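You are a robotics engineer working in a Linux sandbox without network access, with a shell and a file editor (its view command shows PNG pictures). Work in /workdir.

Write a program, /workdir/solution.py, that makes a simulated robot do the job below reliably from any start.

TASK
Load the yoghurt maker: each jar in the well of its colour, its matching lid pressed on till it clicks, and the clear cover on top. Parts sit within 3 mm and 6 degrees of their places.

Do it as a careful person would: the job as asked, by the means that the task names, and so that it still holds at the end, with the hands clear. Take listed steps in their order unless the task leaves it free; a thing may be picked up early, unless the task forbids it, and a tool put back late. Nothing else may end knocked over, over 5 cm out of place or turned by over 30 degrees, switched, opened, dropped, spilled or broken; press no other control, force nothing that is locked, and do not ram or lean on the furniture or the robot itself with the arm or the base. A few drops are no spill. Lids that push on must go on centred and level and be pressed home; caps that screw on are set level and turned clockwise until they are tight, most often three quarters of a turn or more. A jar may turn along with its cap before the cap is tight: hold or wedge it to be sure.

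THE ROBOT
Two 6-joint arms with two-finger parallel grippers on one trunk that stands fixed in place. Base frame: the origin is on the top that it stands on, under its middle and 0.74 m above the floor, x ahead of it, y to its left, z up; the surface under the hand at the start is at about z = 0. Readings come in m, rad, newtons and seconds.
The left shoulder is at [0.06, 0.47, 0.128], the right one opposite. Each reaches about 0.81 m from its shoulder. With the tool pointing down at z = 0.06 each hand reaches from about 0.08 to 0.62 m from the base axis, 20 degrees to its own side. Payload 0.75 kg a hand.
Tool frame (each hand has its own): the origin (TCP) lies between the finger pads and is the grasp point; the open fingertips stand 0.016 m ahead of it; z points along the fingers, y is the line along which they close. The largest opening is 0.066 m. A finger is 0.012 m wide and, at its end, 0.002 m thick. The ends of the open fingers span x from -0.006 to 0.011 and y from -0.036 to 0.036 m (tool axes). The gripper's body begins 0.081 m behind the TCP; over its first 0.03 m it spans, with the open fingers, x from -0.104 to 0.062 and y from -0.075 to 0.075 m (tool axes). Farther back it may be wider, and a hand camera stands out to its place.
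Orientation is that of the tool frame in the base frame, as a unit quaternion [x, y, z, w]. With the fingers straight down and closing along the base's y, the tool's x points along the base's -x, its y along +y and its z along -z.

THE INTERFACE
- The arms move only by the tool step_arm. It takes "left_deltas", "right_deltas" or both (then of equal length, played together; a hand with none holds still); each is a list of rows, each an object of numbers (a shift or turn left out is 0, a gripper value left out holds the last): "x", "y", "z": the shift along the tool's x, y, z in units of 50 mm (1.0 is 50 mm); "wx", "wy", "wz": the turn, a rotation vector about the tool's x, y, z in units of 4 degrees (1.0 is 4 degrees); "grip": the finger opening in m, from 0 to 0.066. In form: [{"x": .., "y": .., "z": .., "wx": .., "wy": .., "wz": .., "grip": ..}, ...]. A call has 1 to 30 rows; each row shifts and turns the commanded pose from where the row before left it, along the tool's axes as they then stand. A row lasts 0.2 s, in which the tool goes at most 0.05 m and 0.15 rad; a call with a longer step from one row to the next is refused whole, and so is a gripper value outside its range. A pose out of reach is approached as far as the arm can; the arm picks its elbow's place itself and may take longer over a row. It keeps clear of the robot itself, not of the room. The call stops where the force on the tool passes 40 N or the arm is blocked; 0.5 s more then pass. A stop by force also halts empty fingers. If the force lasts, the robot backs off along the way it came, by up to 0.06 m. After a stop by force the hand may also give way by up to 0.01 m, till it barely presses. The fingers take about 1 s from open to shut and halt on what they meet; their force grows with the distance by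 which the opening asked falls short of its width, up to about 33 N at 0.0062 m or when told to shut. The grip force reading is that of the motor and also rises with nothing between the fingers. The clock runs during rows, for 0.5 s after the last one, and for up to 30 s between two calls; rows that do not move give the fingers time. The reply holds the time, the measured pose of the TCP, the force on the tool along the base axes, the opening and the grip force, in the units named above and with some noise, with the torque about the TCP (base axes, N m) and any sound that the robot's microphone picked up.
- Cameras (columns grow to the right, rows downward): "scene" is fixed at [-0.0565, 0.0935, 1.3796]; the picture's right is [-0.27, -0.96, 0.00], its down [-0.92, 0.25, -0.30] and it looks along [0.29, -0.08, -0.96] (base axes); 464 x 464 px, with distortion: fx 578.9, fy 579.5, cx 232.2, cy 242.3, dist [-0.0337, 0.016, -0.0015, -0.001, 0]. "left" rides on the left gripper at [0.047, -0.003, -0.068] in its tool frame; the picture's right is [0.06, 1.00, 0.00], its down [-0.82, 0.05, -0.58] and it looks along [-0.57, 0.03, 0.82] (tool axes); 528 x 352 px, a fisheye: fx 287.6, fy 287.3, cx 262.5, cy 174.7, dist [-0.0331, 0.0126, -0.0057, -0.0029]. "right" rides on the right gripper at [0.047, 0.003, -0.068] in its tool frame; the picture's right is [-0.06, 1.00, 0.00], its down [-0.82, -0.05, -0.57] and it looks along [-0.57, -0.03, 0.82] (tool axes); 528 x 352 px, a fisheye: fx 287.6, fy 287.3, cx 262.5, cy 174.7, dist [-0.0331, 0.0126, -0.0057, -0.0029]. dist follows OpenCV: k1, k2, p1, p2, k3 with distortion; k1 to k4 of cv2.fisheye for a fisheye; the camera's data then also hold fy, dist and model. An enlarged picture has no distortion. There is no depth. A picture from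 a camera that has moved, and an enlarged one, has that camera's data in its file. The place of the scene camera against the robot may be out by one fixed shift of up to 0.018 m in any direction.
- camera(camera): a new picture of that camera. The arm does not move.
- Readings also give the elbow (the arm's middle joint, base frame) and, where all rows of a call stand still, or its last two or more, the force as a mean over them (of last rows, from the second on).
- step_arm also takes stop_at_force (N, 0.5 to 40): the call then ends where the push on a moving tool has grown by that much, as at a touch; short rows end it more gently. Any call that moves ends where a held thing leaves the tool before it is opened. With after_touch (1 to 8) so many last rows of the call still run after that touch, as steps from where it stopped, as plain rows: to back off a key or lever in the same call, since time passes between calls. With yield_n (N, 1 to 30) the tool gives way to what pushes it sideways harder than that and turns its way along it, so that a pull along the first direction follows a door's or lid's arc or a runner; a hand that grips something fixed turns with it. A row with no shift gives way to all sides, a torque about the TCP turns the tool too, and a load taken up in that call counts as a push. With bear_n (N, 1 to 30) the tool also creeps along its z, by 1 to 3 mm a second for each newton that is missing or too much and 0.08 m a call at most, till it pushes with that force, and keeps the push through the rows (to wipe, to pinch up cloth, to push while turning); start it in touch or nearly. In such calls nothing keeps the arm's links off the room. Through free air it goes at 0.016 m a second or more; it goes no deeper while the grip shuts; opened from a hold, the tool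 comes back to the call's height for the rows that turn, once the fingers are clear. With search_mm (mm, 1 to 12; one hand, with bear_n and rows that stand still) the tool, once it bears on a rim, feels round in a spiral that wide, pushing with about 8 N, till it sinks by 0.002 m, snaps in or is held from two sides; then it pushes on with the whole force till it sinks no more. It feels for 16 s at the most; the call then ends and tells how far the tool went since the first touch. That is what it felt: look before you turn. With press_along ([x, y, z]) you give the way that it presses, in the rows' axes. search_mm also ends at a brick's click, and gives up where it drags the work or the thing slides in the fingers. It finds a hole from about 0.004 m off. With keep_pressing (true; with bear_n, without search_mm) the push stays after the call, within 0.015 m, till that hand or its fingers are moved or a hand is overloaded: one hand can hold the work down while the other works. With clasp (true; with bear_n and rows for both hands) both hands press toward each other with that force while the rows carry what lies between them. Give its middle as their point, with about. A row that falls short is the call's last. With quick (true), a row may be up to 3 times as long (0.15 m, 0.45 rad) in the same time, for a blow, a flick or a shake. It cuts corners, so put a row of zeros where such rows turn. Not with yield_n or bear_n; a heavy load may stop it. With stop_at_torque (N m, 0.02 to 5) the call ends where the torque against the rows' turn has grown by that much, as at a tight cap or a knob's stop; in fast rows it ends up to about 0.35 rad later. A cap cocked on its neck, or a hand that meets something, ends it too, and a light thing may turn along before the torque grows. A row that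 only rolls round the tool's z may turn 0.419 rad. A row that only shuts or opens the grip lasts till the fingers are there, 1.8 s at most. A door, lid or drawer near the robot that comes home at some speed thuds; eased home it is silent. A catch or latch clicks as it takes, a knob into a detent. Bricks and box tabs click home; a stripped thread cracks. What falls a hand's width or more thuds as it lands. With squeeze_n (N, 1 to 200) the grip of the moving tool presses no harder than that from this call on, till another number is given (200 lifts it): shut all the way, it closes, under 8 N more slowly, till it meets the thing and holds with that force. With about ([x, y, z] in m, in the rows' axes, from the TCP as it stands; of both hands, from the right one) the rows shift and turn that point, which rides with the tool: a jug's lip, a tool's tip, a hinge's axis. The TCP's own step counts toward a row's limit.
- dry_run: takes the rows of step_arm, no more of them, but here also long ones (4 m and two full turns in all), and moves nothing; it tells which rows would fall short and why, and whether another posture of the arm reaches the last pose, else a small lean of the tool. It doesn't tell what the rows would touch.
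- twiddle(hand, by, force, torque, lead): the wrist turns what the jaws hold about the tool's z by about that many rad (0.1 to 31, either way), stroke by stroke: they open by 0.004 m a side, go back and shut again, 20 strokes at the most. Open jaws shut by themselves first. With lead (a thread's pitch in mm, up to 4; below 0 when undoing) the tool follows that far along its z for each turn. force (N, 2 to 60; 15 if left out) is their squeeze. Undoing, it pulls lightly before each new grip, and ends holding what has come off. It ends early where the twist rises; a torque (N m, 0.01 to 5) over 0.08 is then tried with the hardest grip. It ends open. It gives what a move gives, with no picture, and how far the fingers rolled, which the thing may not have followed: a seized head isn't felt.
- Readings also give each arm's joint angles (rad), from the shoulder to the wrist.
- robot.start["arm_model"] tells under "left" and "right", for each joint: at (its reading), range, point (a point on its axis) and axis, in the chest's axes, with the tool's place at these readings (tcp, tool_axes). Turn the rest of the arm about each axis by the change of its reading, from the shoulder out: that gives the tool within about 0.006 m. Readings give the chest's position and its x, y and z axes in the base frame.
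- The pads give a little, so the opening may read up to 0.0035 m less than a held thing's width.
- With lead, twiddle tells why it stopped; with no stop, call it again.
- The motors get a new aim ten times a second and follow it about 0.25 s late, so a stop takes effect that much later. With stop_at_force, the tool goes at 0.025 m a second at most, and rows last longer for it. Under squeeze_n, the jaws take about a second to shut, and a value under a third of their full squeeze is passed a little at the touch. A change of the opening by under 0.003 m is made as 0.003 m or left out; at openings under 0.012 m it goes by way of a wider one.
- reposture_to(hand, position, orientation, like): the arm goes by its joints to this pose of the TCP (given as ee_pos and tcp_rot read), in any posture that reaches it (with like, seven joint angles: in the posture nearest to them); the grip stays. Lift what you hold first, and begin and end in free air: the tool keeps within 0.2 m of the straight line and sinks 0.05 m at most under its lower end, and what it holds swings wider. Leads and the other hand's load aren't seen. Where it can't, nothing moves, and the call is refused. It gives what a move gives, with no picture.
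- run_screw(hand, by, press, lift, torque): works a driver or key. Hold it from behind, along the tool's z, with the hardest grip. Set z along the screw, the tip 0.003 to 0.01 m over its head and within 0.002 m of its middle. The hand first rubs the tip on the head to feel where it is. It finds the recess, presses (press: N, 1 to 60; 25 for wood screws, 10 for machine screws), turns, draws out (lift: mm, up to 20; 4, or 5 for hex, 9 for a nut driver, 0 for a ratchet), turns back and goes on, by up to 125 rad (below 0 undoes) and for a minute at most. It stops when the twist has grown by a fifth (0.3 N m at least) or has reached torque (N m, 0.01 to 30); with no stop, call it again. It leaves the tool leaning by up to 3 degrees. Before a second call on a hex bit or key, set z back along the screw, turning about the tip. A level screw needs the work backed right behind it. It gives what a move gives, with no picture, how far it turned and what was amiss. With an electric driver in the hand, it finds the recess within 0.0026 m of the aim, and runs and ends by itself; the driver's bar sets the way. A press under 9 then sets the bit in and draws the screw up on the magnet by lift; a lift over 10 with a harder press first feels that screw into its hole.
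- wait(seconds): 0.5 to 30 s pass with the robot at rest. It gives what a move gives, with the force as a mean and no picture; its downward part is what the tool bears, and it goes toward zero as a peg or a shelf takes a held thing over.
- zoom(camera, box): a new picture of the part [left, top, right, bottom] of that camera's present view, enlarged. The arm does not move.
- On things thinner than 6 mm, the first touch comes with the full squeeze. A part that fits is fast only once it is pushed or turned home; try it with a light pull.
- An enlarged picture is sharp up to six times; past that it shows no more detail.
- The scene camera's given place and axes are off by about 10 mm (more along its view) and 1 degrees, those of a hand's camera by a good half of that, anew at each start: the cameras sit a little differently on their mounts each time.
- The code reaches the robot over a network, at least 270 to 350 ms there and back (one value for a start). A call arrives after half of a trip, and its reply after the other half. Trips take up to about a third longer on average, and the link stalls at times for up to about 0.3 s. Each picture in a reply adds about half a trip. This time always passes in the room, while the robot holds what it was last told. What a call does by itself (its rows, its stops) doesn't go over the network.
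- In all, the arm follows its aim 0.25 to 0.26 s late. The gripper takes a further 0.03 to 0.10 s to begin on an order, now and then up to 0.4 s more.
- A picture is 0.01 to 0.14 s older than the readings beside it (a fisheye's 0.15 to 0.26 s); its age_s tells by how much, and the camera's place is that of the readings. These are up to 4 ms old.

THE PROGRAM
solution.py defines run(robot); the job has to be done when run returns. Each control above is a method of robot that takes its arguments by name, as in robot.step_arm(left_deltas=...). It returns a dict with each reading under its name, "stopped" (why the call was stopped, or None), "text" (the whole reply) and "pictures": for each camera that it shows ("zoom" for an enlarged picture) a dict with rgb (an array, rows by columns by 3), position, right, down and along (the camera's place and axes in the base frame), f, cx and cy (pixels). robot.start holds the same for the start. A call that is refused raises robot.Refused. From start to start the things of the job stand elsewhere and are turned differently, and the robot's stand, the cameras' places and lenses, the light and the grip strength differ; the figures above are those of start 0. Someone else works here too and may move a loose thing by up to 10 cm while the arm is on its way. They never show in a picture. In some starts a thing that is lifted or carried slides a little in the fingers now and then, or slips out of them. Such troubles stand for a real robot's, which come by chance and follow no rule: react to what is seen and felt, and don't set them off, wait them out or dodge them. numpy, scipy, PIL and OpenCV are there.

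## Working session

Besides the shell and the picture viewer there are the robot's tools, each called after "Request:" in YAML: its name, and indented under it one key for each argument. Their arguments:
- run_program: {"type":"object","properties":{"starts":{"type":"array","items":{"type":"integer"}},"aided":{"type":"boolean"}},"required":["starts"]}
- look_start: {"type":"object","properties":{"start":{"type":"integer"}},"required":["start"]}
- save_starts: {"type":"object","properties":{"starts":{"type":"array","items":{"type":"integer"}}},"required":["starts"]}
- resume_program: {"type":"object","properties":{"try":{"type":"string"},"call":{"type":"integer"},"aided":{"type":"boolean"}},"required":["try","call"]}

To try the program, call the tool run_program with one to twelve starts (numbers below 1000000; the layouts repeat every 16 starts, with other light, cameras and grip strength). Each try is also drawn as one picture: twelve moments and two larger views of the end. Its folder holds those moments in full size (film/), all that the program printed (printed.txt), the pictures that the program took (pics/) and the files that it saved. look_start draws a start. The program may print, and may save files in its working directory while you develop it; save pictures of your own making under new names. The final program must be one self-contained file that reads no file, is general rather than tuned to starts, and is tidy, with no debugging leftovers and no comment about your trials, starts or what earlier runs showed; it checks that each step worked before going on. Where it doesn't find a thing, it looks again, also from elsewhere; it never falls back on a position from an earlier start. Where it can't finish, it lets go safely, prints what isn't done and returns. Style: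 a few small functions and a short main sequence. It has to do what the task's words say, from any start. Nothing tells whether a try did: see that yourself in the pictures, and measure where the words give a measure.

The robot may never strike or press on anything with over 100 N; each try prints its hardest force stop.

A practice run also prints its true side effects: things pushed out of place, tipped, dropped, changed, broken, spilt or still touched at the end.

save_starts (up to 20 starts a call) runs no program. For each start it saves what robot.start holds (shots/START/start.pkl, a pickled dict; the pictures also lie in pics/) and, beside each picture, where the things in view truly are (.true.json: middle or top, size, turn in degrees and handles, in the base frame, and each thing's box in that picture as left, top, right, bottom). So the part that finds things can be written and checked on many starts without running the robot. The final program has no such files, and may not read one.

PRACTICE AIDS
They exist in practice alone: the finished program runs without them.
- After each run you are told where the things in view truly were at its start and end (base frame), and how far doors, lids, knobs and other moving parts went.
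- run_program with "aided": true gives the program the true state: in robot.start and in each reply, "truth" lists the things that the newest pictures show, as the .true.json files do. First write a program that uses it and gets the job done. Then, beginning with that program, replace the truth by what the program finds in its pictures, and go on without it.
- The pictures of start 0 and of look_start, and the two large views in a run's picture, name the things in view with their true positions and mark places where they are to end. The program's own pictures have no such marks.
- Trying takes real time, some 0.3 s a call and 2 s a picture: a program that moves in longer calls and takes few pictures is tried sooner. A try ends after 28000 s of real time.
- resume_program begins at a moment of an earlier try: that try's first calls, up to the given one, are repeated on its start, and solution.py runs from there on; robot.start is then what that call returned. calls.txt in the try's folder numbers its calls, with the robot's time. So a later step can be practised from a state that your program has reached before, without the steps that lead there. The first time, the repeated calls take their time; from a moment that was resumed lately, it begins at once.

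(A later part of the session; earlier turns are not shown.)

```bash
cd /workdir && cat src/p1_vision.py
```

```text
"""Loads the yoghurt maker: the jars into their wells, the lids onto the jars, the cover on top.

Things are found by fitting their outlines to the hand cameras' pictures, and every approach is
steered by what the hand's own camera sees. Lengths are in mm, angles in degrees, poses are 4 x 4.
"""
from collections import namedtuple

import cv2
import numpy as np
from scipy.optimize import least_squares
from scipy.spatial.transform import Rotation

COLOURS = ("blue", "red", "green", "yellow")
WELL_ANGLE = dict(blue=135, red=45, green=-45, yellow=-135)
DECK, WELL_FLOOR, LID_SEAT, OPEN = 40, 14, 76, 66
Body = namedtuple("Body", "radius height")
BODY = dict(jar=Body(25, 72), lid=Body(26, 16), cover=Body(92, 82), maker=Body(100, 50))
UP = np.array([0.0, 0.0, 1.0])


# ---------------------------------------------------------------- poses

def shift(x=0.0, y=0.0, z=0.0):
    pose = np.eye(4)
    pose[:3, 3] = x, y, z
    return pose


def turn(x=0.0, y=0.0, z=0.0):
    pose = np.eye(4)
    pose[:3, :3] = Rotation.from_rotvec([x, y, z], degrees=True).as_matrix()
    return pose


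def carry(pose, points):
    """The points as the pose, or each of a stack of poses, moves them."""
    return points @ np.swapaxes(pose[..., :3, :3], -1, -2) + pose[..., None, :3, 3]


def nudged(pose, step):
    """The pose shifted by step[:3] and turned about its own origin by step[3:], in base axes."""
    return shift(*(pose[:3, 3] + step[:3])) @ turn(*step[3:]) @ shift(*-pose[:3, 3]) @ pose


def gap(a, b):
    """The step that nudges pose a onto pose b."""
    spin = Rotation.from_matrix(b[:3, :3] @ a[:3, :3].T).as_rotvec(degrees=True)
    return np.r_[b[:3, 3] - a[:3, 3], spin]


def swing(a, b):
    """The shortest turn from direction a to direction b, as a rotation vector."""
    axis = np.cross(a, b)
    return axis / (norm(axis) + 1e-9) * np.degrees(np.arctan2(norm(axis), a @ b))


def lean(pose):
    return norm(swing(UP, pose[:3, 2]))


def norm(v):
    return np.linalg.norm(v, axis=-1)


def polar(radius, angle):
    angle = np.radians(angle)
    return np.stack([radius * np.cos(angle), radius * np.sin(angle), 0 * angle], -1)


def bearing(v):
    return np.degrees(np.arctan2(v[..., 1], v[..., 0]))


def wrap(angle):
    return (angle + 180) % 360 - 180


def well(maker, colour, height):
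    return maker @ shift(*polar(56, WELL_ANGLE[colour]) + height * UP)


# ---------------------------------------------------------------- outlines
# An outline is a list of strokes. A stroke has the tint that lies on its left, and a function
# that gives its points, in the thing's frame, for a stack of eye places.

def tint(name, rgb):
    """How much pixels show a tint, whatever the light's strength."""
    r, g, b = np.moveaxis(np.log(rgb + 12), -1, 0)
    if name == "red":
        return r - g - 0.6 * np.maximum(g - b, 0)
    if name == "green":
        return g - np.maximum(r, b)
    if name == "blue":
        return b - np.maximum(r, g)
    if name == "yellow":
        return g - b - 1.4 * abs(r - g)
    if name == "dark":
        return -(r + g + b) / 4
    if name == "cool":
        return b - r
    if name == "pale":
        return np.where((r - b > 0.25) & (abs(g - r + 0.3) < 0.25), 3 * (g - r), np.nan)
    return -(np.maximum(np.maximum(r, g), b) - np.minimum(np.minimum(r, g), b))


TINT_FLOOR = dict(red=0.2, green=0.05, blue=0.05, yellow=0.2, grey=-0.6)
Stroke = namedtuple("Stroke", "tint points crisp", defaults=[False])


def line(a, b, count=12):
    return lambda eye: np.linspace(a, b, count) + 0 * eye[:, None]


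def disc(radius, z, centre=(0, 0, 0), count=40):
    """A circle that is seen from above."""
    ring = polar(radius, np.linspace(0, 360, count, endpoint=False)) + centre + z * UP
    return lambda eye: ring + np.where(eye[:, 2] - z > 0.3 * norm(eye), 0, np.nan)[:, None, None]


def wall(radius, start, end, count=12):
    """A line on the side of a cylinder; its ends are (across, z), across from -1 to 1 as seen."""
    across, z = np.linspace(start, end, count).T

    def points(eye):
        half = np.degrees(np.arccos(np.minimum(1, radius / (norm(eye[:, :2]) + 1e-9))))
        return polar(radius, bearing(eye)[:, None] + half[:, None] * across) + z[:, None] * UP
    return points


def rear(radius, z, count=60):
    """The far part of a cylinder's top edge, where it is the silhouette."""
    def points(eye):
        half = np.degrees(np.arccos(np.minimum(1, radius / (norm(eye[:, :2]) + 1e-9))))
        return polar(radius, bearing(eye)[:, None] + np.linspace(half, 360 - half, count, axis=1)) + z * UP
    return points


def jar_outline(colour):
    corners = [(-1, 28), (1, 28), (1, 54), (-1, 54), (-1, 28)]
    label = [Stroke(colour, wall(25, a, b, 16 if a[1] == b[1] else 6)) for a, b in zip(corners, corners[1:])]
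    return label + [Stroke("grey", disc(20.3, 68), True), Stroke("grey", wall(24, (-0.7, 2), (0.7, 2)))]


def lid_outline(colour):
    return [Stroke(colour, disc(26, 16, count=60), True)]


def maker_outline():
    rings = [Stroke(c, disc(33, DECK, polar(56, WELL_ANGLE[c]))) for c in COLOURS]
    return rings + [Stroke("grey", disc(100, 50, count=100))]


def cover_outline():
    return [Stroke("cool", rear(91, 57)), Stroke("cool", wall(92, (-1, 0), (1, 0), 20)),
            Stroke("cool", disc(14, 82), True), Stroke("dark", wall(14, (-0.9, 57), (0.9, 57)))]


def sheet_outline(name, corners):
    return [Stroke(name, line(a, b, 20)) for a, b in zip(corners, corners[1:])]


FINGER_EDGE = np.array([(16.7, 48.3, -20.6), (9, 34.3, 16), (9, 33, 16), (-1.1, 33, 16),
                        (-11.3, 35.3, -17.6), (-20.8, 37.6, -47.3)])
FINGER_ROOT = np.array([(28, 58, -35), (28, 78, -35), (30, 85, -60), (-35, 38, -66)])


def finger(points, side, width):
    return ((points + (0, (width - OPEN) / 2, 0)) * (1, side, 1))[::-side]


def finger_outline(width):
    edges = [finger(FINGER_EDGE, side, width) for side in (-1, 1)]
    return [Stroke("dark", line(b, a)) for e in edges for a, b in zip(e, e[1:]) if norm(a - b) > 5]


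OUTLINE = {("jar", c): jar_outline(c) for c in COLOURS} | {("lid", c): lid_outline(c) for c in COLOURS} | {
    ("maker", None): maker_outline(),
    ("cover", None): cover_outline(),
    ("board", None): sheet_outline("pale", [(125, 125, 10), (-125, 125, 10), (-125, -125, 10), (125, -125, 10), (125, 125, 10)]),
    ("leaflet", None): sheet_outline("grey", [(67, 210, 132), (0, 210, 0), (0, -210, 0), (67, -210, 132)]),
}


# ---------------------------------------------------------------- pictures

Fit = namedtuple("Fit", "pose support quality")


class View:
    """One picture of a hand camera, with the camera's pose."""

    def __init__(self, picture, eye):
        self.eye = eye
        self.focal = np.array([picture["f"], picture["fy"]])
        self.centre = np.array([picture["cx"], picture["cy"]])
        self.dist = picture["dist"]
        self.rgb = cv2.GaussianBlur(picture["rgb"].astype(np.float32), (0, 0), 0.7)
        self.grid = np.stack(np.meshgrid(*map(np.arange, self.rgb.shape[1::-1])), -1)
        self.rgb[norm(self.grid - self.centre) > 285] = np.nan

    def _bend(self, angle):
        return 1 + sum(k * angle ** (2 * i + 2) for i, k in enumerate(self.dist))

    def pixels(self, points):
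        p = (points - self.eye[:3, 3]) @ self.eye[:3, :3]
        off = norm(p[..., :2]) + 1e-9
        angle = np.minimum(np.arctan2(off, p[..., 2]), 1.4)
        return p[..., :2] * (angle * self._bend(angle) / off)[..., None] * self.focal + self.centre

    def ground(self, pixels, z):
        """Where the pixels' rays meet the level z."""
        p = (pixels - self.centre) / self.focal
        off = angle = norm(p) + 1e-9
        for _ in range(4):
            angle = off / self._bend(angle)
        rays = np.c_[p * (np.sin(angle) / off)[:, None], np.cos(angle)] @ self.eye[:3, :3].T
        return self.eye[:3, 3] + rays * ((z - self.eye[2, 3]) / np.minimum(rays[:, 2], -0.05))[:, None]

    def colours(self, pixels):
        flat = np.nan_to_num(pixels, nan=-9).astype(np.float32).reshape(len(pixels), -1, 2)
        return np.concatenate([cv2.remap(self.rgb, flat[i:i + 30000], None, cv2.INTER_LINEAR, borderValue=(np.nan,) * 3)
                               for i in range(0, len(flat), 30000)])

    def hide(self, points, margin=4):
        """Blanks the part of the picture that a convex thing with these points takes up."""
        mask = np.zeros(self.rgb.shape[:2], np.uint8)
        hull = cv2.convexHull(self.pixels(points).round().astype(np.int32))
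        cv2.fillConvexPoly(mask, hull, 1)
        cv2.polylines(mask, [hull], True, 1, 2 * margin)
        self.rgb[mask > 0] = np.nan

    def trace(self, stroke, poses):
        """A stroke's points, pixels, outward normals and pixel spacing, for a stack of poses."""
        points = stroke.points(carry(np.linalg.inv(poses), self.eye[None, :3, 3])[:, 0])
        pixels = self.pixels(carry(poses, points))
        along = np.gradient(pixels, axis=1)
        length = norm(along) + 1e-9
        return points, pixels, along[..., ::-1] * (-1, 1) / length[..., None], length

    def contrast(self, outline, poses, width):
        """For each pose, how well the tints just inside and outside its outline agree with it."""
        agree, seen = {}, {}
        for stroke in outline:
            _, pixels, normal, length = self.trace(stroke, poses)
            inside, outside = (tint(stroke.tint, self.colours(pixels + s * width * normal)) for s in (-1, 1))
            fall = inside - np.maximum(outside, TINT_FLOOR.get(stroke.tint, -9))
            weight, group = np.minimum(length, 3), stroke.tint in COLOURS
            agree[group] = agree.get(group, 0) + np.nansum(np.clip(fall / 0.25, -0.5, 1) * weight, 1)
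            seen[group] = seen.get(group, 10) + np.nansum(np.where(np.isnan(fall), 0.4, 1) * weight, 1)
        return np.prod([np.maximum(agree[g] / seen[g], 0.01) for g in agree], 0) ** (1 / len(agree))

    def edges(self, stroke, pose, reach):
        """Looks across a stroke for its edge: points, edge pixels, normals, and strengths."""
        points, pixels, normal, length = (a[0] for a in self.trace(stroke, pose[None]))
        steps = np.arange(-reach - 3, reach + 3.1, 0.5)
        across = pixels[:, None] + normal[:, None] * steps[:, None]
        rgb = np.mean([self.colours(across + k * normal[:, None, ::-1] * (-1, 1)) for k in (-1, 0, 1)], 0)
        value = tint(stroke.tint, rgb)
        fall = value[:, 3:-9] - value[:, 9:-3]
        if stroke.crisp:
            fall = norm(np.log((rgb[:, 3:-9] + 12) / (rgb[:, 9:-3] + 12)))
            fall = np.where(np.cumsum(np.diff(fall, prepend=0) * (np.diff(fall, prepend=0) < 0) * (fall > 0.12), 1) < -0.04, 0, fall)
        fall = np.nan_to_num(fall)
        best = (fall * np.exp(-0.5 * (steps[6:-6] / reach) ** 2)).argmax(1)
        rows = np.arange(len(best))
        near = rgb[rows[:, None], best[:, None] + np.arange(2, 11)]
        jump = near[:, 0] - near[:, -1]
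        share = ((near - near[:, -1:]) * jump[:, None]).sum(2) / ((jump ** 2).sum(1)[:, None] + 1e-6)
        offset = steps[best + 2] + 0.5 * (np.clip(share, 0, 1).sum(1) - 0.5)
        strength = np.where(np.isnan(rgb[:, len(steps) // 2 - 5:len(steps) // 2 + 6]).any((1, 2)), np.nan, fall[rows, best])
        return points, pixels + normal * offset[:, None], normal, strength, np.minimum(length / 3, 1)

    def fit(self, outline, guess, slack, reaches=(7, 5, 3, 2)):
        """Draws a pose onto the edges near its outline; slack is the trust in the guess (mm, deg)."""
        pose, slack = guess, np.repeat(slack, 3)
        for reach in reaches:
            found = zip(*(self.edges(stroke, pose, reach) for stroke in outline))
            points, target, normal, strength, weight = map(np.concatenate, found)
            good = (strength > 0.1) & np.isfinite(target[:, 0])

            def misses(poses):
                return ((self.pixels(carry(poses, points[good])) - target[good]) * normal[good]).sum(-1)
            for spread in (reach, reach / 2, reach / 4):
                miss = misses(pose)
                slope = (misses(np.array([nudged(pose, 0.01 * e) for e in np.eye(6)])) - miss) / 0.01
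                pull = slope * weight[good] / (1 + (miss / spread) ** 2) ** 2
                step = np.linalg.solve(pull @ slope.T + np.diag(slack ** -2.0), gap(pose, guess) / slack ** 2 - pull @ miss)
                pose = nudged(pose, step)
        self.debug = points, target, good, misses(pose)
        support = weight[good][abs(misses(pose)) < 1].sum() / (weight[np.isfinite(strength)].sum() + 3)
        return Fit(pose, support, support * self.contrast(outline, pose[None], 2)[0])

    def best(self, outline, poses, width, slack, count=1):
        """The fit from the most likely of many poses."""
        order = np.argsort(-self.contrast(outline, poses, width))
        return max((self.fit(outline, poses[i], slack) for i in order[:count]), key=lambda fit: fit.quality)


def spread(pose, places):
    """Copies of a pose, shifted by each of the places."""
    poses = np.tile(pose, (len(places), 1, 1))
    poses[:, :3, 3] += places
    return poses


def lattice(*axes):
    return np.stack(np.meshgrid(*axes, indexing="ij"), -1).reshape(-1, len(axes))


def camera_pose(picture):
    pose = shift(*1000 * np.array(picture["position"]))
    pose[:3, :3] = Rotation.from_matrix(np.array([picture[k] for k in ("right", "down", "along")]).T).as_matrix()
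    return pose


def tool_pose(reading, side):
    pose = shift(*1000 * np.array(reading[side + "_ee_pos"]))
    pose[:3, :3] = Rotation.from_quat(reading[side + "_tcp_rot"]).as_matrix()
    return pose


def measure_mount(picture, nominal, width):
    """The camera's pose in the tool frame, from where the fingers show."""
    view, steps = View(picture, nominal), np.arange(-14, 15, 2)
    fit = view.best(finger_outline(width), spread(np.eye(4), lattice(steps, steps, steps)), 4, (6, 0.4))
    return fit._replace(pose=np.linalg.inv(fit.pose) @ nominal)


def snapshot(picture, nominal, mount, width):
    """A view with the fingers blanked out, and the tool's pose at that moment."""
    tool = camera_pose(picture) @ np.linalg.inv(nominal)
    view = View(picture, tool @ mount)
    for side in (-1, 1):
        view.hide(carry(tool, finger(np.r_[FINGER_EDGE, FINGER_ROOT], side, width)), 2)
    view.tool = tool
    return view


def hull(kind, pose, grow=0):
    """Points on the two end circles of a round thing."""
    radius, height = BODY[kind]
    ring = polar(radius + grow, np.arange(0, 360, 15))
    return carry(pose, np.r_[ring, ring + height * UP])


def middle(kind, pose):
    return pose[:3, 3] + pose[:3, 2] * (BODY[kind].height / 2 if kind in BODY else 0)


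def guesses(view, key):
    """Poses that a thing might have, going by the picture's tints alone."""
    kind, colour = key
    name = colour or dict(maker="red", cover="cool").get(kind)
    if name is None:
        places = view.ground(view.grid[::12, ::12].reshape(-1, 2), 0)
        places = places[norm(places - view.eye[:3, 3]) < 800]
        yaws = range(0, 90, 6) if kind == "board" else range(-12, 13, 6)
        return np.concatenate([spread(turn(z=yaw), places) for yaw in yaws]), 7
    seeds = view.grid[::3, ::3][tint(name, view.rgb[::3, ::3]) > (0 if kind == "cover" else 0.3)]
    if kind == "maker":
        seeds = (seeds[:, None] + polar(12, np.arange(0, 360, 90))[:, :2]).reshape(-1, 2)[::7]
        places = view.ground(seeds, DECK) - DECK * UP
        return np.concatenate([spread(turn(z=yaw) @ shift(*-polar(56, 45)), places) for yaw in range(0, 360, 8)]), 4
    if kind != "jar":
        return spread(shift(z=-BODY[kind].height), view.ground(seeds, BODY[kind].height + 4)), 3
    poses = []
    for slant, step, level in ((0, 360, 46), (50, 30, 45), (90, 15, 28)):
        for yaw in range(0, 360, step):
            pose = turn(z=yaw) @ turn(y=slant)
            facing = view.eye[:3, 3] - view.ground(seeds, level)
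            facing -= np.outer(facing @ pose[:3, 2], pose[:3, 2])
            facing *= 25 / norm(facing)[:, None]
            poses.append(spread(pose @ shift(z=-41), view.ground(seeds, level + facing[:, 2]) - facing))
    return np.concatenate(poses), 2.5


def search(view, key, possible):
    """The best fit of a thing anywhere in the picture where it can be."""
    poses, width = guesses(view, key)
    poses = poses[possible(poses[:, :3, 3] + poses[:, :3, 2] * 25)]
    if not len(poses):
        return Fit(None, 0, 0)
    return view.best(OUTLINE[key], poses, width, (15, 3 if key[1] is None else 15), 4)


def track(view, key, guess, span, slack):
    """The best fit of a thing within span of a guessed pose."""
    steps = np.arange(-span, span + 0.1, 3)
    poses = spread(guess, lattice(steps, steps, steps[abs(steps) < 16][::2]))
    return view.best(OUTLINE[key], poses, 3.5, slack)


# ---------------------------------------------------------------- the scene
# A scene maps each thing's key, (kind, colour), to its pose.

MAKER, COVER, BOARD, LEAFLET = (("maker", None), ("cover", None), ("board", None), ("leaflet", None))
SURE = dict(leaflet=0.4, maker=0.4, board=0.2, cover=0.3, lid=0.45, jar=0.25)
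Sighting = namedtuple("Sighting", "view key pose quality")


def on_open_table(places, scene):
    """Which places are on the table, and neither behind the leaflet nor in the maker."""
    free = (places[:, 0] < 650) & (abs(places[:, 1]) < 650)
    if LEAFLET in scene:
        x, y, _ = carry(np.linalg.inv(scene[LEAFLET]), places).T
        free &= (x < 35) | (abs(y) > 210 + x / 2)
    if MAKER in scene:
        free &= norm(places[:, :2] - scene[MAKER][:2, 3]) > 95
    return free


def sightings(views, keys, scene):
    """Where the views show each of the things; what is found is blanked out for the later ones."""
    found, scene = [], dict(scene)
    for key in sorted(keys, key=lambda key: list(SURE).index(key[0])):
        others = {k: pose for k, pose in scene.items() if k != key}
        fits = [search(view, key, lambda places: on_open_table(places, others)) for view in views]
        best = max(fits, key=lambda fit: fit.quality)
        if best.quality < SURE[key[0]]:
            continue
        scene[key] = best.pose
        for view, fit in zip(views, fits):
            if fit.quality > 0.7 * SURE[key[0]] and norm(fit.pose[:3, 3] - best.pose[:3, 3]) < 75:
                found.append(Sighting(view, key, fit.pose, fit.quality))
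                if key[0] in ("lid", "maker"):
                    view.hide(hull(key[0], fit.pose), 1)
    return found


def reconcile(views, found):
    """The scene that best explains the sightings, given that each view's pose is a little off."""
    solid = [s for s in found if s.key[0] in BODY]
    keys = sorted({s.key for s in solid}, key=str)
    view_of, thing_of = [views.index(s.view) for s in solid], [keys.index(s.key) for s in solid]
    seen = np.array([middle(s.key[0], s.pose) for s in solid]).reshape(-1, 3)
    rays = seen - np.array([s.view.eye[:3, 3] for s in solid]).reshape(-1, 3)
    along = rays / norm(rays)[:, None]
    rise = seen[:, 2] - [hull(s.key[0], s.pose)[:, 2].min() - (5 if s.key[1] else 0) for s in solid]
    level = [i for i, s in enumerate(solid) if s.key == MAKER]
    slope = np.array([swing(solid[i].pose[:3, 2], UP) for i in level]).reshape(-1, 3)
    trust = np.array([s.quality for s in solid])[:, None]

    def misses(x):
        fix, places = x[:6 * len(views)].reshape(-1, 6), x[6 * len(views):].reshape(-1, 3)
        off = seen + fix[view_of, :3] + np.cross(np.radians(fix[view_of, 3:]), rays) - places[thing_of]
        off -= 0.75 * along * (off * along).sum(1)[:, None]
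        return np.r_[(fix / (6, 6, 6, 3, 3, 2)).ravel(), (off * trust).ravel(), (places[thing_of, 2] - rise) / 8,
                     (fix[view_of][level, 3:5] - slope[:, :2]).ravel()]
    start = np.r_[np.zeros(6 * len(views)), seen[[thing_of.index(i) for i in range(len(keys))]].ravel()]
    fixes = least_squares(misses, start, loss="soft_l1").x
    scene = {}
    for s in sorted(found, key=lambda s: s.quality):
        pose = nudged(s.view.eye, fixes[6 * views.index(s.view):][:6]) @ np.linalg.inv(s.view.eye) @ s.pose
        if s.key in keys:
            pose[:3, 3] += fixes[6 * len(views) + 3 * keys.index(s.key):][:3] - middle(s.key[0], pose)
        scene[s.key] = pose
    return scene
```

```bash
cd /workdir && cat src/p2_motion.py
```

```text
# ---------------------------------------------------------------- hands

class Trouble(Exception):
    """A step did not go as planned."""


PAD = np.array([3.5, 0, 10])
TRAVEL_HEIGHT = 112
HAND_POINTS = np.concatenate([
    lattice((-1, 9), (-35, 35), [16]), lattice((-6, 12), (-42, 42), [0]), lattice((-11, 17), (-51, 51), [-20]),
    lattice((-18, 5, 30), (-78, -58, -38, 38, 58, 78), [-38]), lattice((30, 65), (-22, 0, 22), [-60]),
    lattice((-104, -70, -35, 0, 30, 62), (-75, -38, 0, 38, 75), [-81]), lattice((-104, 62), (-75, 0, 75), [-115])])


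def heading(pose):
    return bearing(pose[..., :3, 1]) - 90


def pointing(place, yaw, tilt=0):
    """The tool's pose at a place, fingers down, its camera facing yaw, and tilted that way."""
    return shift(*place) @ turn(z=yaw) @ turn(y=180 - tilt)


def raised(poses, points):
    """The poses, lifted as far as it takes for the points to pass over everything on the table."""
    poses = poses.copy()
    poses[..., 2, 3] += np.maximum(0, TRAVEL_HEIGHT - carry(poses, points)[..., 2].min(-1))
    return poses


def blend(a, b, pace, spin=None):
    """Poses from a to b, at most pace apart, turning by spin about the vertical on the way."""
    spin = wrap(heading(b) - heading(a)) if spin is None else spin
    rest = a[:3, :3].T @ turn(z=-spin)[:3, :3] @ gap(turn(z=spin) @ a, b)[3:]
    way = b[:3, 3] - a[:3, 3]
    count = int(max(norm(way) / pace, (abs(spin) + norm(rest)) / 7)) + 1
    return np.array([nudged(a, s * np.r_[way, 0, 0, spin]) @ turn(*s * rest) for s in np.linspace(0, 1, count + 1)])


def as_row(a, b):
    step = gap(np.eye(4), np.linalg.inv(a) @ b) / (50, 50, 50, 4, 4, 4)
    return dict(zip(("x", "y", "z", "wx", "wy", "wz"), map(float, step)))


def beyond(value, soft, hard):
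    """A cost that sets in at soft and is prohibitive past hard."""
    return 50 * np.clip((value - soft) / (hard - soft), 0, 3) ** 2 + 1000 * (value > hard)


def angle_between(a, b):
    return np.degrees(np.arctan2(norm(np.cross(a, b)), (a * b).sum(-1)))


class Hand:
    """One arm with its gripper and camera."""

    def __init__(self, robot, side):
        self.robot, self.side = robot, side
        self.shoulder = 1000 * np.add(robot.start["arm_model"][side]["point"][1], robot.start["chest position"])
        self.out = np.sign(self.shoulder[1])
        self.nominal, self.mount = None, Fit(None, -1, 0)
        self.load, self.hold = None, None
        self.note(robot.start)

    def note(self, reply):
        self.pose, self.width = tool_pose(reply, self.side), 1000 * reply[self.side + "_grip_width"]

    def play(self, rows, **options):
        reply = self.robot.step_arm(**{self.side + "_deltas": rows}, **options)
        self.note(reply)
        if self.load and not self.has(self.load[0]):
            raise Trouble(f"the {title(self.load)} left the hand")
        return reply

    def has(self, kind):
        return abs(self.width - GRIP_WIDTH[kind]) < 3

    def grip(self, width):
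        self.play([{"grip": width / 1000}])

    def follow(self, poses, **options):
        rows = [as_row(a, b) for a, b in zip(poses, poses[1:])]
        for first in range(0, len(rows), 30):
            reply = self.play(rows[first:first + 30], **options)
            if reply["stopped"]:
                break
        return reply

    def move(self, goal, pace=15, within=2.5):
        """Goes straight to a pose, and makes up for what the soft joints leave short."""
        for _ in range(3):
            if self.follow(blend(self.pose, goal, pace))["stopped"]:
                raise Trouble(f"the {self.side} arm met something")
            if norm(gap(self.pose, goal)[:3]) < within:
                return

    def travel(self, goal):
        """Goes up, across and down to a pose."""
        points = np.r_[HAND_POINTS, hull(self.load[0], self.hold)] if self.load else HAND_POINTS
        if raised(self.pose, points)[2, 3] > self.pose[2, 3] + 3:
            self.move(raised(self.pose, points), 25, 8)
        spin = wrap(heading(goal) - heading(self.pose))
        ways = [raised(blend(self.pose, raised(goal, points), 35, s), points) for s in (spin, spin - 360 * np.sign(spin))]
        way = min(ways, key=lambda way: self.strain(way).max() + len(way))
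        if self.follow(way)["stopped"]:
            raise Trouble(f"the {self.side} arm met something")
        self.move(goal, 25, 6)

    def park(self):
        home = pointing(self.shoulder + (230, -60 * self.out, 110), 0)
        if norm(gap(self.pose, home)) > 30:
            self.travel(home)

    def strain(self, poses):
        """How near these poses bring the arm to the ends of its reach and of its wrist's joints."""
        wrist = poses[:, :3, 3] - 200 * poses[:, :3, 2] - self.shoulder
        far = norm(wrist)
        slope = np.arcsin(wrist[:, 2] / far) - np.arccos(np.clip((far ** 2 + 300 ** 2 - 306 ** 2) / (600 * far), -1, 1))
        forearm = polar(np.cos(slope), bearing(wrist)) + np.sin(slope)[:, None] * UP
        hinge, pitch = np.cross(forearm, poses[:, :3, 2]), angle_between(forearm, poses[:, :3, 2])
        return (beyond(far, 560, 594) + beyond(-far, -230, -170) + beyond(pitch, 105, 120) + beyond(-pitch, -35, -15)
                + beyond(angle_between(hinge, polar(1, bearing(wrist) + 90)), 60, 110)
                + beyond(angle_between(hinge, poses[:, :3, 1]), 100, 165))

    def picture(self):
        return self.robot.camera(camera=self.side)["pictures"][self.side]

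    def calibrate(self, picture):
        """Learns where the camera sits, if the open fingers show better in this picture than before."""
        self.nominal = np.linalg.inv(self.pose) @ camera_pose(picture) if self.nominal is None else self.nominal
        self.mount = max(self.mount, measure_mount(picture, self.nominal, self.width), key=lambda fit: fit.support)

    def view(self, picture):
        return snapshot(picture, self.nominal, self.mount.pose, self.width)

    def look(self):
        return self.view(self.picture())


# ---------------------------------------------------------------- planning

GRIP_WIDTH = dict(jar=49.5, lid=51, cover=27.5)
GRIP_HEIGHT = dict(jar=50, lid=9.5, cover=69)
TILTS = np.arange(-90, 91, 5)
Move = namedtuple("Move", "hand tilt roll target target_roll final")


def title(key):
    return " ".join(filter(None, key[::-1]))


def grasp(kind, tilt):
    """The tool's pose in the frame of a part that it holds with that tilt."""
    height = GRIP_HEIGHT[kind] - (abs(tilt) / 10 if kind == "jar" else 0)
    return pointing(height * UP, 0, tilt) @ shift(*-PAD)


def squared(pose):
    """The pose of a round thing, rolled about its axis so that its y axis is level."""
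    slant = lean(pose)
    return shift(*pose[:3, 3]) @ turn(z=bearing(pose[:3, 2]) if slant > 1 else 0) @ turn(y=slant)


def clearance(points, scene, hands):
    """The distance of points from the nearest thing in the scene, or of the robot's stand."""
    columns = [(shift(), Body(55, 900))] + [(shift(*hand.shoulder[:2]), Body(80, 190)) for hand in hands]
    least = np.full(points.shape[:-1], 999.0)
    for pose, body in columns + [(pose, BODY[key[0]]) for key, pose in scene.items() if key[0] in BODY]:
        p = carry(np.linalg.inv(pose), points)
        out, over = norm(p[..., :2]) - body.radius, abs(p[..., 2] - body.height / 2) - body.height / 2
        least = np.minimum(least, np.where(np.minimum(out, over) > 0, np.hypot(out, over), np.maximum(out, over)))
    if LEAFLET in scene:
        x, y, z = np.moveaxis(carry(np.linalg.inv(scene[LEAFLET]), points), -1, 0)
        least = np.minimum(least, np.maximum(np.maximum(0.45 * z - 0.89 * x, abs(y) - 215), z - 270))
    return least


def grasp_costs(hands, kind, pose, others, tilts=TILTS, facing=None):
    """For each hand and tilt, the cost of holding a part at a pose, and the best roll about its axis."""
    rolls = np.arange(0, 360, 15)
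    grasps = np.array([grasp(kind, tilt) for tilt in TILTS])
    tools = np.array([pose @ turn(z=roll) for roll in rolls])[None] @ grasps[:, None]
    worth = (tools[..., 2, 2] < -0.4) & (abs(tools[..., 2, 1]) < 0.55) & np.isin(TILTS, tilts)[:, None]
    tools = tools[worth]
    stages = [tools @ shift(z=-back) for back in (0, 35, 90)]
    points = np.concatenate([carry(stage, HAND_POINTS) for stage in stages], 1)
    cost = beyond(-clearance(points, others, hands).min(1), -35, -6) + beyond(-points[:, 12:len(HAND_POINTS), 2].min(1), -35, -20)
    cost += (angle_between(tools[:, :3, 2], -UP) / 8) ** 2 + (tools[:, 2, 1] * 12) ** 2
    if facing is not None:
        cost += (wrap(heading(tools) - facing) / 25) ** 2
    load = carry(np.linalg.inv(tools), hull(kind, pose))
    lifted = raised(tools, np.concatenate([HAND_POINTS + 0 * load[:, :1], load], 1))
    table = np.full((len(hands),) + worth.shape, 9999.0)
    for row, hand in zip(table, hands):
        row[worth] = cost + np.max([hand.strain(p) for p in (tools, lifted, raised(stages[2], HAND_POINTS))], 0)
    return table.min(2), rolls[table.argmin(2)]


def free_spots(hands, others, count=14):
    """Level places with room around them, those that both hands reach first."""
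    places = lattice(np.arange(90, 500, 15), np.arange(-360, 420, 15), [20.0])
    room = np.minimum(clearance(places, others, hands), 110)
    if BOARD in others:
        edge = abs(carry(np.linalg.inv(others[BOARD]), places)[:, :2]).max(1) - 125
        room = np.minimum(room, 2 * abs(edge) - 30)
    score = room - 0.5 * np.maximum(0, np.max([norm(places - hand.shoulder) for hand in hands], 0) - 560)
    spots = []
    for i in np.argsort(-score):
        if room[i] > 55 and len(spots) < count and all(norm(places[i] - spot) > 55 for spot in spots):
            spots.append(places[i])
    return [shift(*spot[:2]) for spot in spots], [room[(places == spot).all(1)][0] for spot in spots]


def seat(scene, key):
    """The pose in which a part is to end."""
    kind, colour = key
    if kind == "cover":
        return scene[MAKER] @ shift(z=DECK)
    return well(scene[MAKER], colour, WELL_FLOOR if kind == "jar" else LID_SEAT)


def plan(hands, scene, key):
    """The next move of a part: to its seat, or else to a spot from where it gets there."""
    kind, others = key[0], {k: pose for k, pose in scene.items() if k != key}
    goal = squared(seat(scene, key))
    inward = None if kind == "cover" else bearing(scene[MAKER][:3, 3] - goal[:3, 3])
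    loose = {k: pose for k, pose in others.items() if k != MAKER and k[1] != key[1]}
    here, rolls = grasp_costs(hands, kind, squared(scene[key]), others)
    there, goal_rolls = grasp_costs(hands, kind, goal, loose, range(-5, 16), inward)
    there += (TILTS / 3) ** 2
    options = [(here + there, goal, goal_rolls, True)]
    if kind != "cover" and (here + there).min() > 100:
        spots, rooms = free_spots(hands, others)
        tilts = TILTS[(here.min(0) < 1000) | (abs(TILTS) <= 15)]
        for spot, room in zip(spots, rooms):
            costs, spot_rolls = grasp_costs(hands, kind, spot, others, tilts)
            options.append((here + costs + min((costs + there).min(), 400) + 100 + beyond(-room, -100, -50), spot, spot_rolls, False))
    if kind == "jar" and min(option[0].min() for option in options) > 1000:
        spot = max(zip(rooms, spots), key=lambda pair: pair[0])[1]
        for yaw in range(0, 360, 45):
            lying = spot @ shift(z=25) @ turn(z=yaw) @ turn(y=90) @ shift(z=-36)
            costs, spot_rolls = grasp_costs(hands, kind, lying, others)
            standing = grasp_costs(hands, kind, spot, others)[0]
            options.append((here + costs + (costs + standing).min() / 2 + 200, lying, spot_rolls, False))
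    costs, target, target_rolls, final = min(options, key=lambda option: option[0].min())
    h, t = np.unravel_index(costs.argmin(), costs.shape)
    plan.cost = costs.min(), here[h, t]
    if costs.min() > 1000:
        raise Trouble(f"no safe way to take the {title(key)}")
    return Move(hands[h], TILTS[t], rolls[h, t], target, target_rolls[h, t], final)
```

```bash
cd /workdir && cat src/p3_task.py dev/dbg.py dev/build.sh
```

```text
# ---------------------------------------------------------------- looking around

STATIONS = ([(380, 250, 0, 15), (310, 250, 0, 10), (210, 250, 0, 5), (100, 250, 0, 0)],
            [(200, 400, -40, 0), (330, 400, -40, 10), (330, 130, 20, 10), (170, 140, 20, 0)])


def survey(hands, wanted, scene):
    """Looks over the table, from more places if need be, and enters what it finds in the scene."""
    shots = []
    for stations in STATIONS:
        for hand in hands:
            hand.park()
        for hand in hands:
            for x, y, yaw, tilt in stations:
                hand.travel(pointing((x, y * hand.out, 300), yaw * hand.out, tilt))
                shots.append((hand, hand.picture()))
                hand.calibrate(shots[-1][1])
            hand.park()
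        views = [hand.view(picture) for hand, picture in shots]
        found = reconcile(views, sightings(views, wanted, {}))
        if all(key in found for key in wanted):
            break
    for key in wanted:
        scene.pop(key, None)
    for key, pose in found.items():
        scene[key] = pose if key[0] == "jar" and lean(pose) > 20 else onto(pose, shift(*pose[:3, 3]))


def onto(pose, target):
    """The pose, brought to the target's place and axis without a roll about that axis."""
    return nudged(pose, np.r_[target[:3, 3] - pose[:3, 3], swing(pose[:3, 2], target[:3, 2])])


def sight(view, key, guess, span, slack):
    """The pose of a thing that should be near the guess."""
    fit = track(view, key, guess, span, slack)
    if fit.support < 0.5 or fit.quality < 0.12:
        fit = search(view, key, lambda places: norm(places - guess[:3, 3]) < 130)
        if fit.quality < SURE[key[0]]:
            raise Trouble(f"the {title(key)} is not where it was")
    return fit.pose


# ---------------------------------------------------------------- taking and setting down

def take(move, scene, key):
    """Closes in on a part, looking at each stage, and grips it. False if it lies otherwise than planned."""
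    hand, grip = move.hand, grasp(key[0], move.tilt)
    planned = squared(scene[key]) @ turn(z=move.roll)
    hand.travel(planned @ grip @ shift(15, 0, -90))
    pose = onto(planned, sight(hand.look(), key, planned, 30, (15, 15)))
    if norm(middle(key[0], pose) - middle(key[0], planned)) > 30 or norm(gap(pose, planned)[3:]) > 13:
        scene[key] = pose
        return False
    for back in (45, 22, 0):
        for _ in range(3):
            hand.move(pose @ grip @ shift(z=-back), 12, 2)
            view = hand.look()
            last, pose = pose, onto(pose, sight(view, key, pose, 9, (5, 1.5)))
            if norm(gap(last, pose)[:3]) > 15:
                scene[key] = pose
                hand.move(hand.pose @ shift(z=back - 80), 15, 8)
                return False
            if norm(gap(view.tool, pose @ grip @ shift(z=-back))[:3]) < 2.5 + back / 20:
                break
    hand.grip(0)
    if not hand.has(key[0]):
        raise Trouble(f"the {title(key)} is not in the grip")
    hand.load, hand.hold = key, np.linalg.inv(view.tool) @ pose
    return True


def see_load(hand):
    """Looks, measures how the part sits in the fingers, and blanks it out of the view."""
    view = hand.look()
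    fit = track(view, hand.load, view.tool @ hand.hold, 6, (4, 4))
    if fit.support > 0.4:
        hand.hold = np.linalg.inv(view.tool) @ onto(view.tool @ hand.hold, fit.pose)
    if hand.load != COVER:
        view.hide(hull(hand.load[0], view.tool @ hand.hold, 1))
    return view


def steer(hand, target):
    """The tool pose that brings the part in the hand to a target."""
    return onto(hand.pose @ hand.hold, target) @ np.linalg.inv(hand.hold)


def bring(move, key):
    """Carries the part to above its target."""
    hand = move.hand
    tool = move.target @ turn(z=move.target_roll) @ np.linalg.inv(hand.hold)
    hand.travel(raised(tool, np.r_[HAND_POINTS, hull(key[0], hand.hold)]))


def bear(hand, force, seconds, **options):
    """Presses straight down."""
    return hand.play([{}] * int(seconds * 5), bear_n=force, press_along=[float(v) for v in -hand.pose[2, :3]], **options)


def let_go(hand):
    hand.load = None
    hand.grip(min(OPEN, hand.width + 12))
    hand.move(hand.pose @ shift(z=-45), 12, 8)
    hand.grip(OPEN)


def set_down(move, scene, key):
    hand = move.hand
    bring(move, key)
    see_load(hand)
    hand.move(shift(z=22) @ steer(hand, move.target), 20, 4)
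    bear(hand, 3, 2.4)
    scene[key] = hand.pose @ hand.hold
    let_go(hand)


def line_up(hand, scene, key, heights):
    """Lowers the part over its seat in stages, looking at both, till it is centred and level."""
    for height in heights:
        for _ in range(5):
            view = see_load(hand)
            scene[MAKER] = see_maker(view, scene, key)
            target = seat(scene, key) @ shift(z=height)
            off = gap(view.tool @ hand.hold, onto(view.tool @ hand.hold, target))
            if norm(off[:2]) < 0.6 + (height - heights[-1]) / 3 and abs(off[2]) < 2.5 and norm(off[3:]) < 2:
                break
            hand.move(steer(hand, target), 10, 0.8)
            if height > heights[-1]:
                break


def see_maker(view, scene, key):
    maker = sight(view, MAKER, scene[MAKER], 24, (10, 4))
    for other, pose in scene.items():
        if other[1] and other != key and norm(gap(pose, scene[MAKER])[:2]) < 80:
            view.hide(hull(other[0], seat({MAKER: maker}, other)), 2)
    return view.fit(OUTLINE[MAKER], maker, (5, 3), (3, 2, 2)).pose


def fit_jar(move, scene, key):
    hand = move.hand
    bring(move, key)
    line_up(hand, scene, key, (50, 31))
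    bear(hand, 10, 4, search_mm=5)
    let_go(hand)
    scene[key] = seat(scene, key)


def fit_lid(move, scene, key):
    hand = move.hand
    bring(move, key)
    line_up(hand, scene, key, (15,))
    bear(hand, 28, 3)
    let_go(hand)
    scene[key] = seat(scene, key)


def fit_cover(move, scene, key):
    hand = move.hand
    bring(move, key)
    line_up(hand, scene, key, (60, 16))
    bear(hand, 4, 3)
    let_go(hand)
    scene[key] = seat(scene, key)


def install(hands, scene, key):
    for _ in range(8):
        move = plan(hands, scene, key)
        for hand in hands:
            if hand is not move.hand:
                hand.park()
        if take(move, scene, key):
            if move.final:
                return dict(jar=fit_jar, lid=fit_lid, cover=fit_cover)[key[0]](move, scene, key)
            set_down(move, scene, key)
    raise Trouble(f"the {title(key)} does not get to its seat")


def run(robot):
    hands, scene = [Hand(robot, side) for side in ("left", "right")], {}
    survey(hands, list(OUTLINE), scene)
    for key in [(kind, colour) for kind in ("jar", "lid") for colour in COLOURS] + [COVER]:
        install(hands, scene, key)
    for hand in hands:
        hand.park()


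# ======== dev tail
import pickle, traceback, time
np.set_printoptions(precision=1,suppress=True,linewidth=200)
NAMES={('jar','blue'):'blueberry yoghurt jar',('jar','red'):'cherry yoghurt jar',('jar','green'):'apple yoghurt jar',('jar','yellow'):'lemon yoghurt jar',('maker',None):'yoghurt maker',('cover',None):'clear cover',('board',None):'yoghurt board',('leaflet',None):'yoghurt leaflet'}|{('lid',c):c+' jar lid' for c in COLOURS}
class Logger:
    def __init__(s,robot):
        s.r=robot; s.start=robot.start; s.Refused=robot.Refused; s.log=[('start',{},robot.start)]; s.last=dict(robot.start); s.T={}; s.notes=[]; s.lines=[]
    def __getattr__(s,n):
        f=getattr(s.r,n)
        def g(**k):
            r=f(**k); s.log.append((n,k,r)); s.last.update(r)
            for t in r.get('truth',[]): s.T[t['name']]=t
            if r.get('stopped') or r.get('heard'): say('   !',n,r.get('stopped'),r.get('heard'))
            return r
        return g
def say(*a): LG.lines.append('[%d] '%(len(LG.log)-1)+' '.join(map(str,a)))
def tc(key):
    t=LG.T.get(NAMES[key]); return (1000*np.array(t['centre']),t['tilt']) if t else (np.full(3,np.nan),np.nan)
def seat_err(key):
    m=LG.T.get(NAMES[MAKER])
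    if not m: return ''
    M=shift(*1000*np.array(m['centre'][:2]))@turn(z=m['yaw']); c,t=tc(key)
    return '%s t%s'%(c-middle(key[0],seat({MAKER:M},key)),t)
def wrapf(name,after=None,before=None):
    f=globals()[name]
    def g(*a,**k):
        if before: before(*a,**k)
        r=f(*a,**k)
        if after: after(r,*a,**k)
        return r
    globals()[name]=g
def note(kind,view,key,fit): LG.notes.append((len(LG.log)-1,kind,key,fit,view.eye,view.tool))
wrapf('plan',lambda m,h,s,key:say('PLAN',title(key),m.hand.side,'tilt',m.tilt,'roll',m.roll,'to',m.target[:3,3],'final' if m.final else '','cost',np.array(plan.cost)))
wrapf('track',lambda f,v,key,g,*a:(note('track',v,key,f),say('  track',title(key),'s%d q%d'%(100*f.support,100*f.quality),gap(g,onto(g,f.pose)))))
wrapf('take',lambda r,m,s,key:say(' took',r,'w %.1f'%m.hand.width,gap(np.linalg.inv(grasp(key[0],m.tilt)),m.hand.hold) if r else ''))
wrapf('survey',lambda r,h,w,s:(LG.notes.append((len(LG.log)-1,'scene',dict(s),[(x.nominal,x.mount) for x in h])),say('SURVEY missing',[k for k in w if k not in s],[(gap(x.nominal,x.mount.pose)[:3],round(x.mount.support,2)) for x in h])))
wrapf('line_up',lambda r,h,s,key,*a:say(' lined up',seat_err(key),'hold',h.hold[:3,3]))
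_z=[0]
wrapf('bear',lambda r,h,*a,**k:say(' bear',a,k,'moved',h.pose[:3,3]-_z[0],'F',r[h.side+'_force'],[l for l in r['text'].split('\n') if ':' not in l[:22]]),lambda h,*a,**k:_z.__setitem__(0,h.pose[:3,3]))
def _lg(r,h):
    if LG.T: LG.camera(camera=h.side); say(' let go',title(_k[0]) if _k[0] else '',tc(_k[0]) if _k[0] else '',seat_err(_k[0]) if _k[0] else '')
_k=[None]
wrapf('let_go',_lg,lambda h:_k.__setitem__(0,h.load))
_run=run
def run(robot):
    global LG
    LG=Logger(robot)
    try: (globals().get('experiment') or _run)(LG)
    except Exception: say(traceback.format_exc()); print(traceback.format_exc()[-300:])
    finally:
        pickle.dump(LG.log,open('log.pkl','wb')); pickle.dump([tuple(tuple(x) if isinstance(x,Fit) else x for x in n) if n[1]!='scene' else (n[0],n[1],n[2],[(a,tuple(b)) for a,b in n[3]]) for n in LG.notes],open('notes.pkl','wb')); open('trace.txt','w').write('\n'.join(LG.lines)+'\n')
#!/bin/sh
# build.sh [extra files]: solution.py from src parts (+ dev tails)
cd /workdir; cat src/p1_vision.py src/p2_motion.py src/p3_task.py > dev/sol.py; cat dev/sol.py "$@" > solution.py
```

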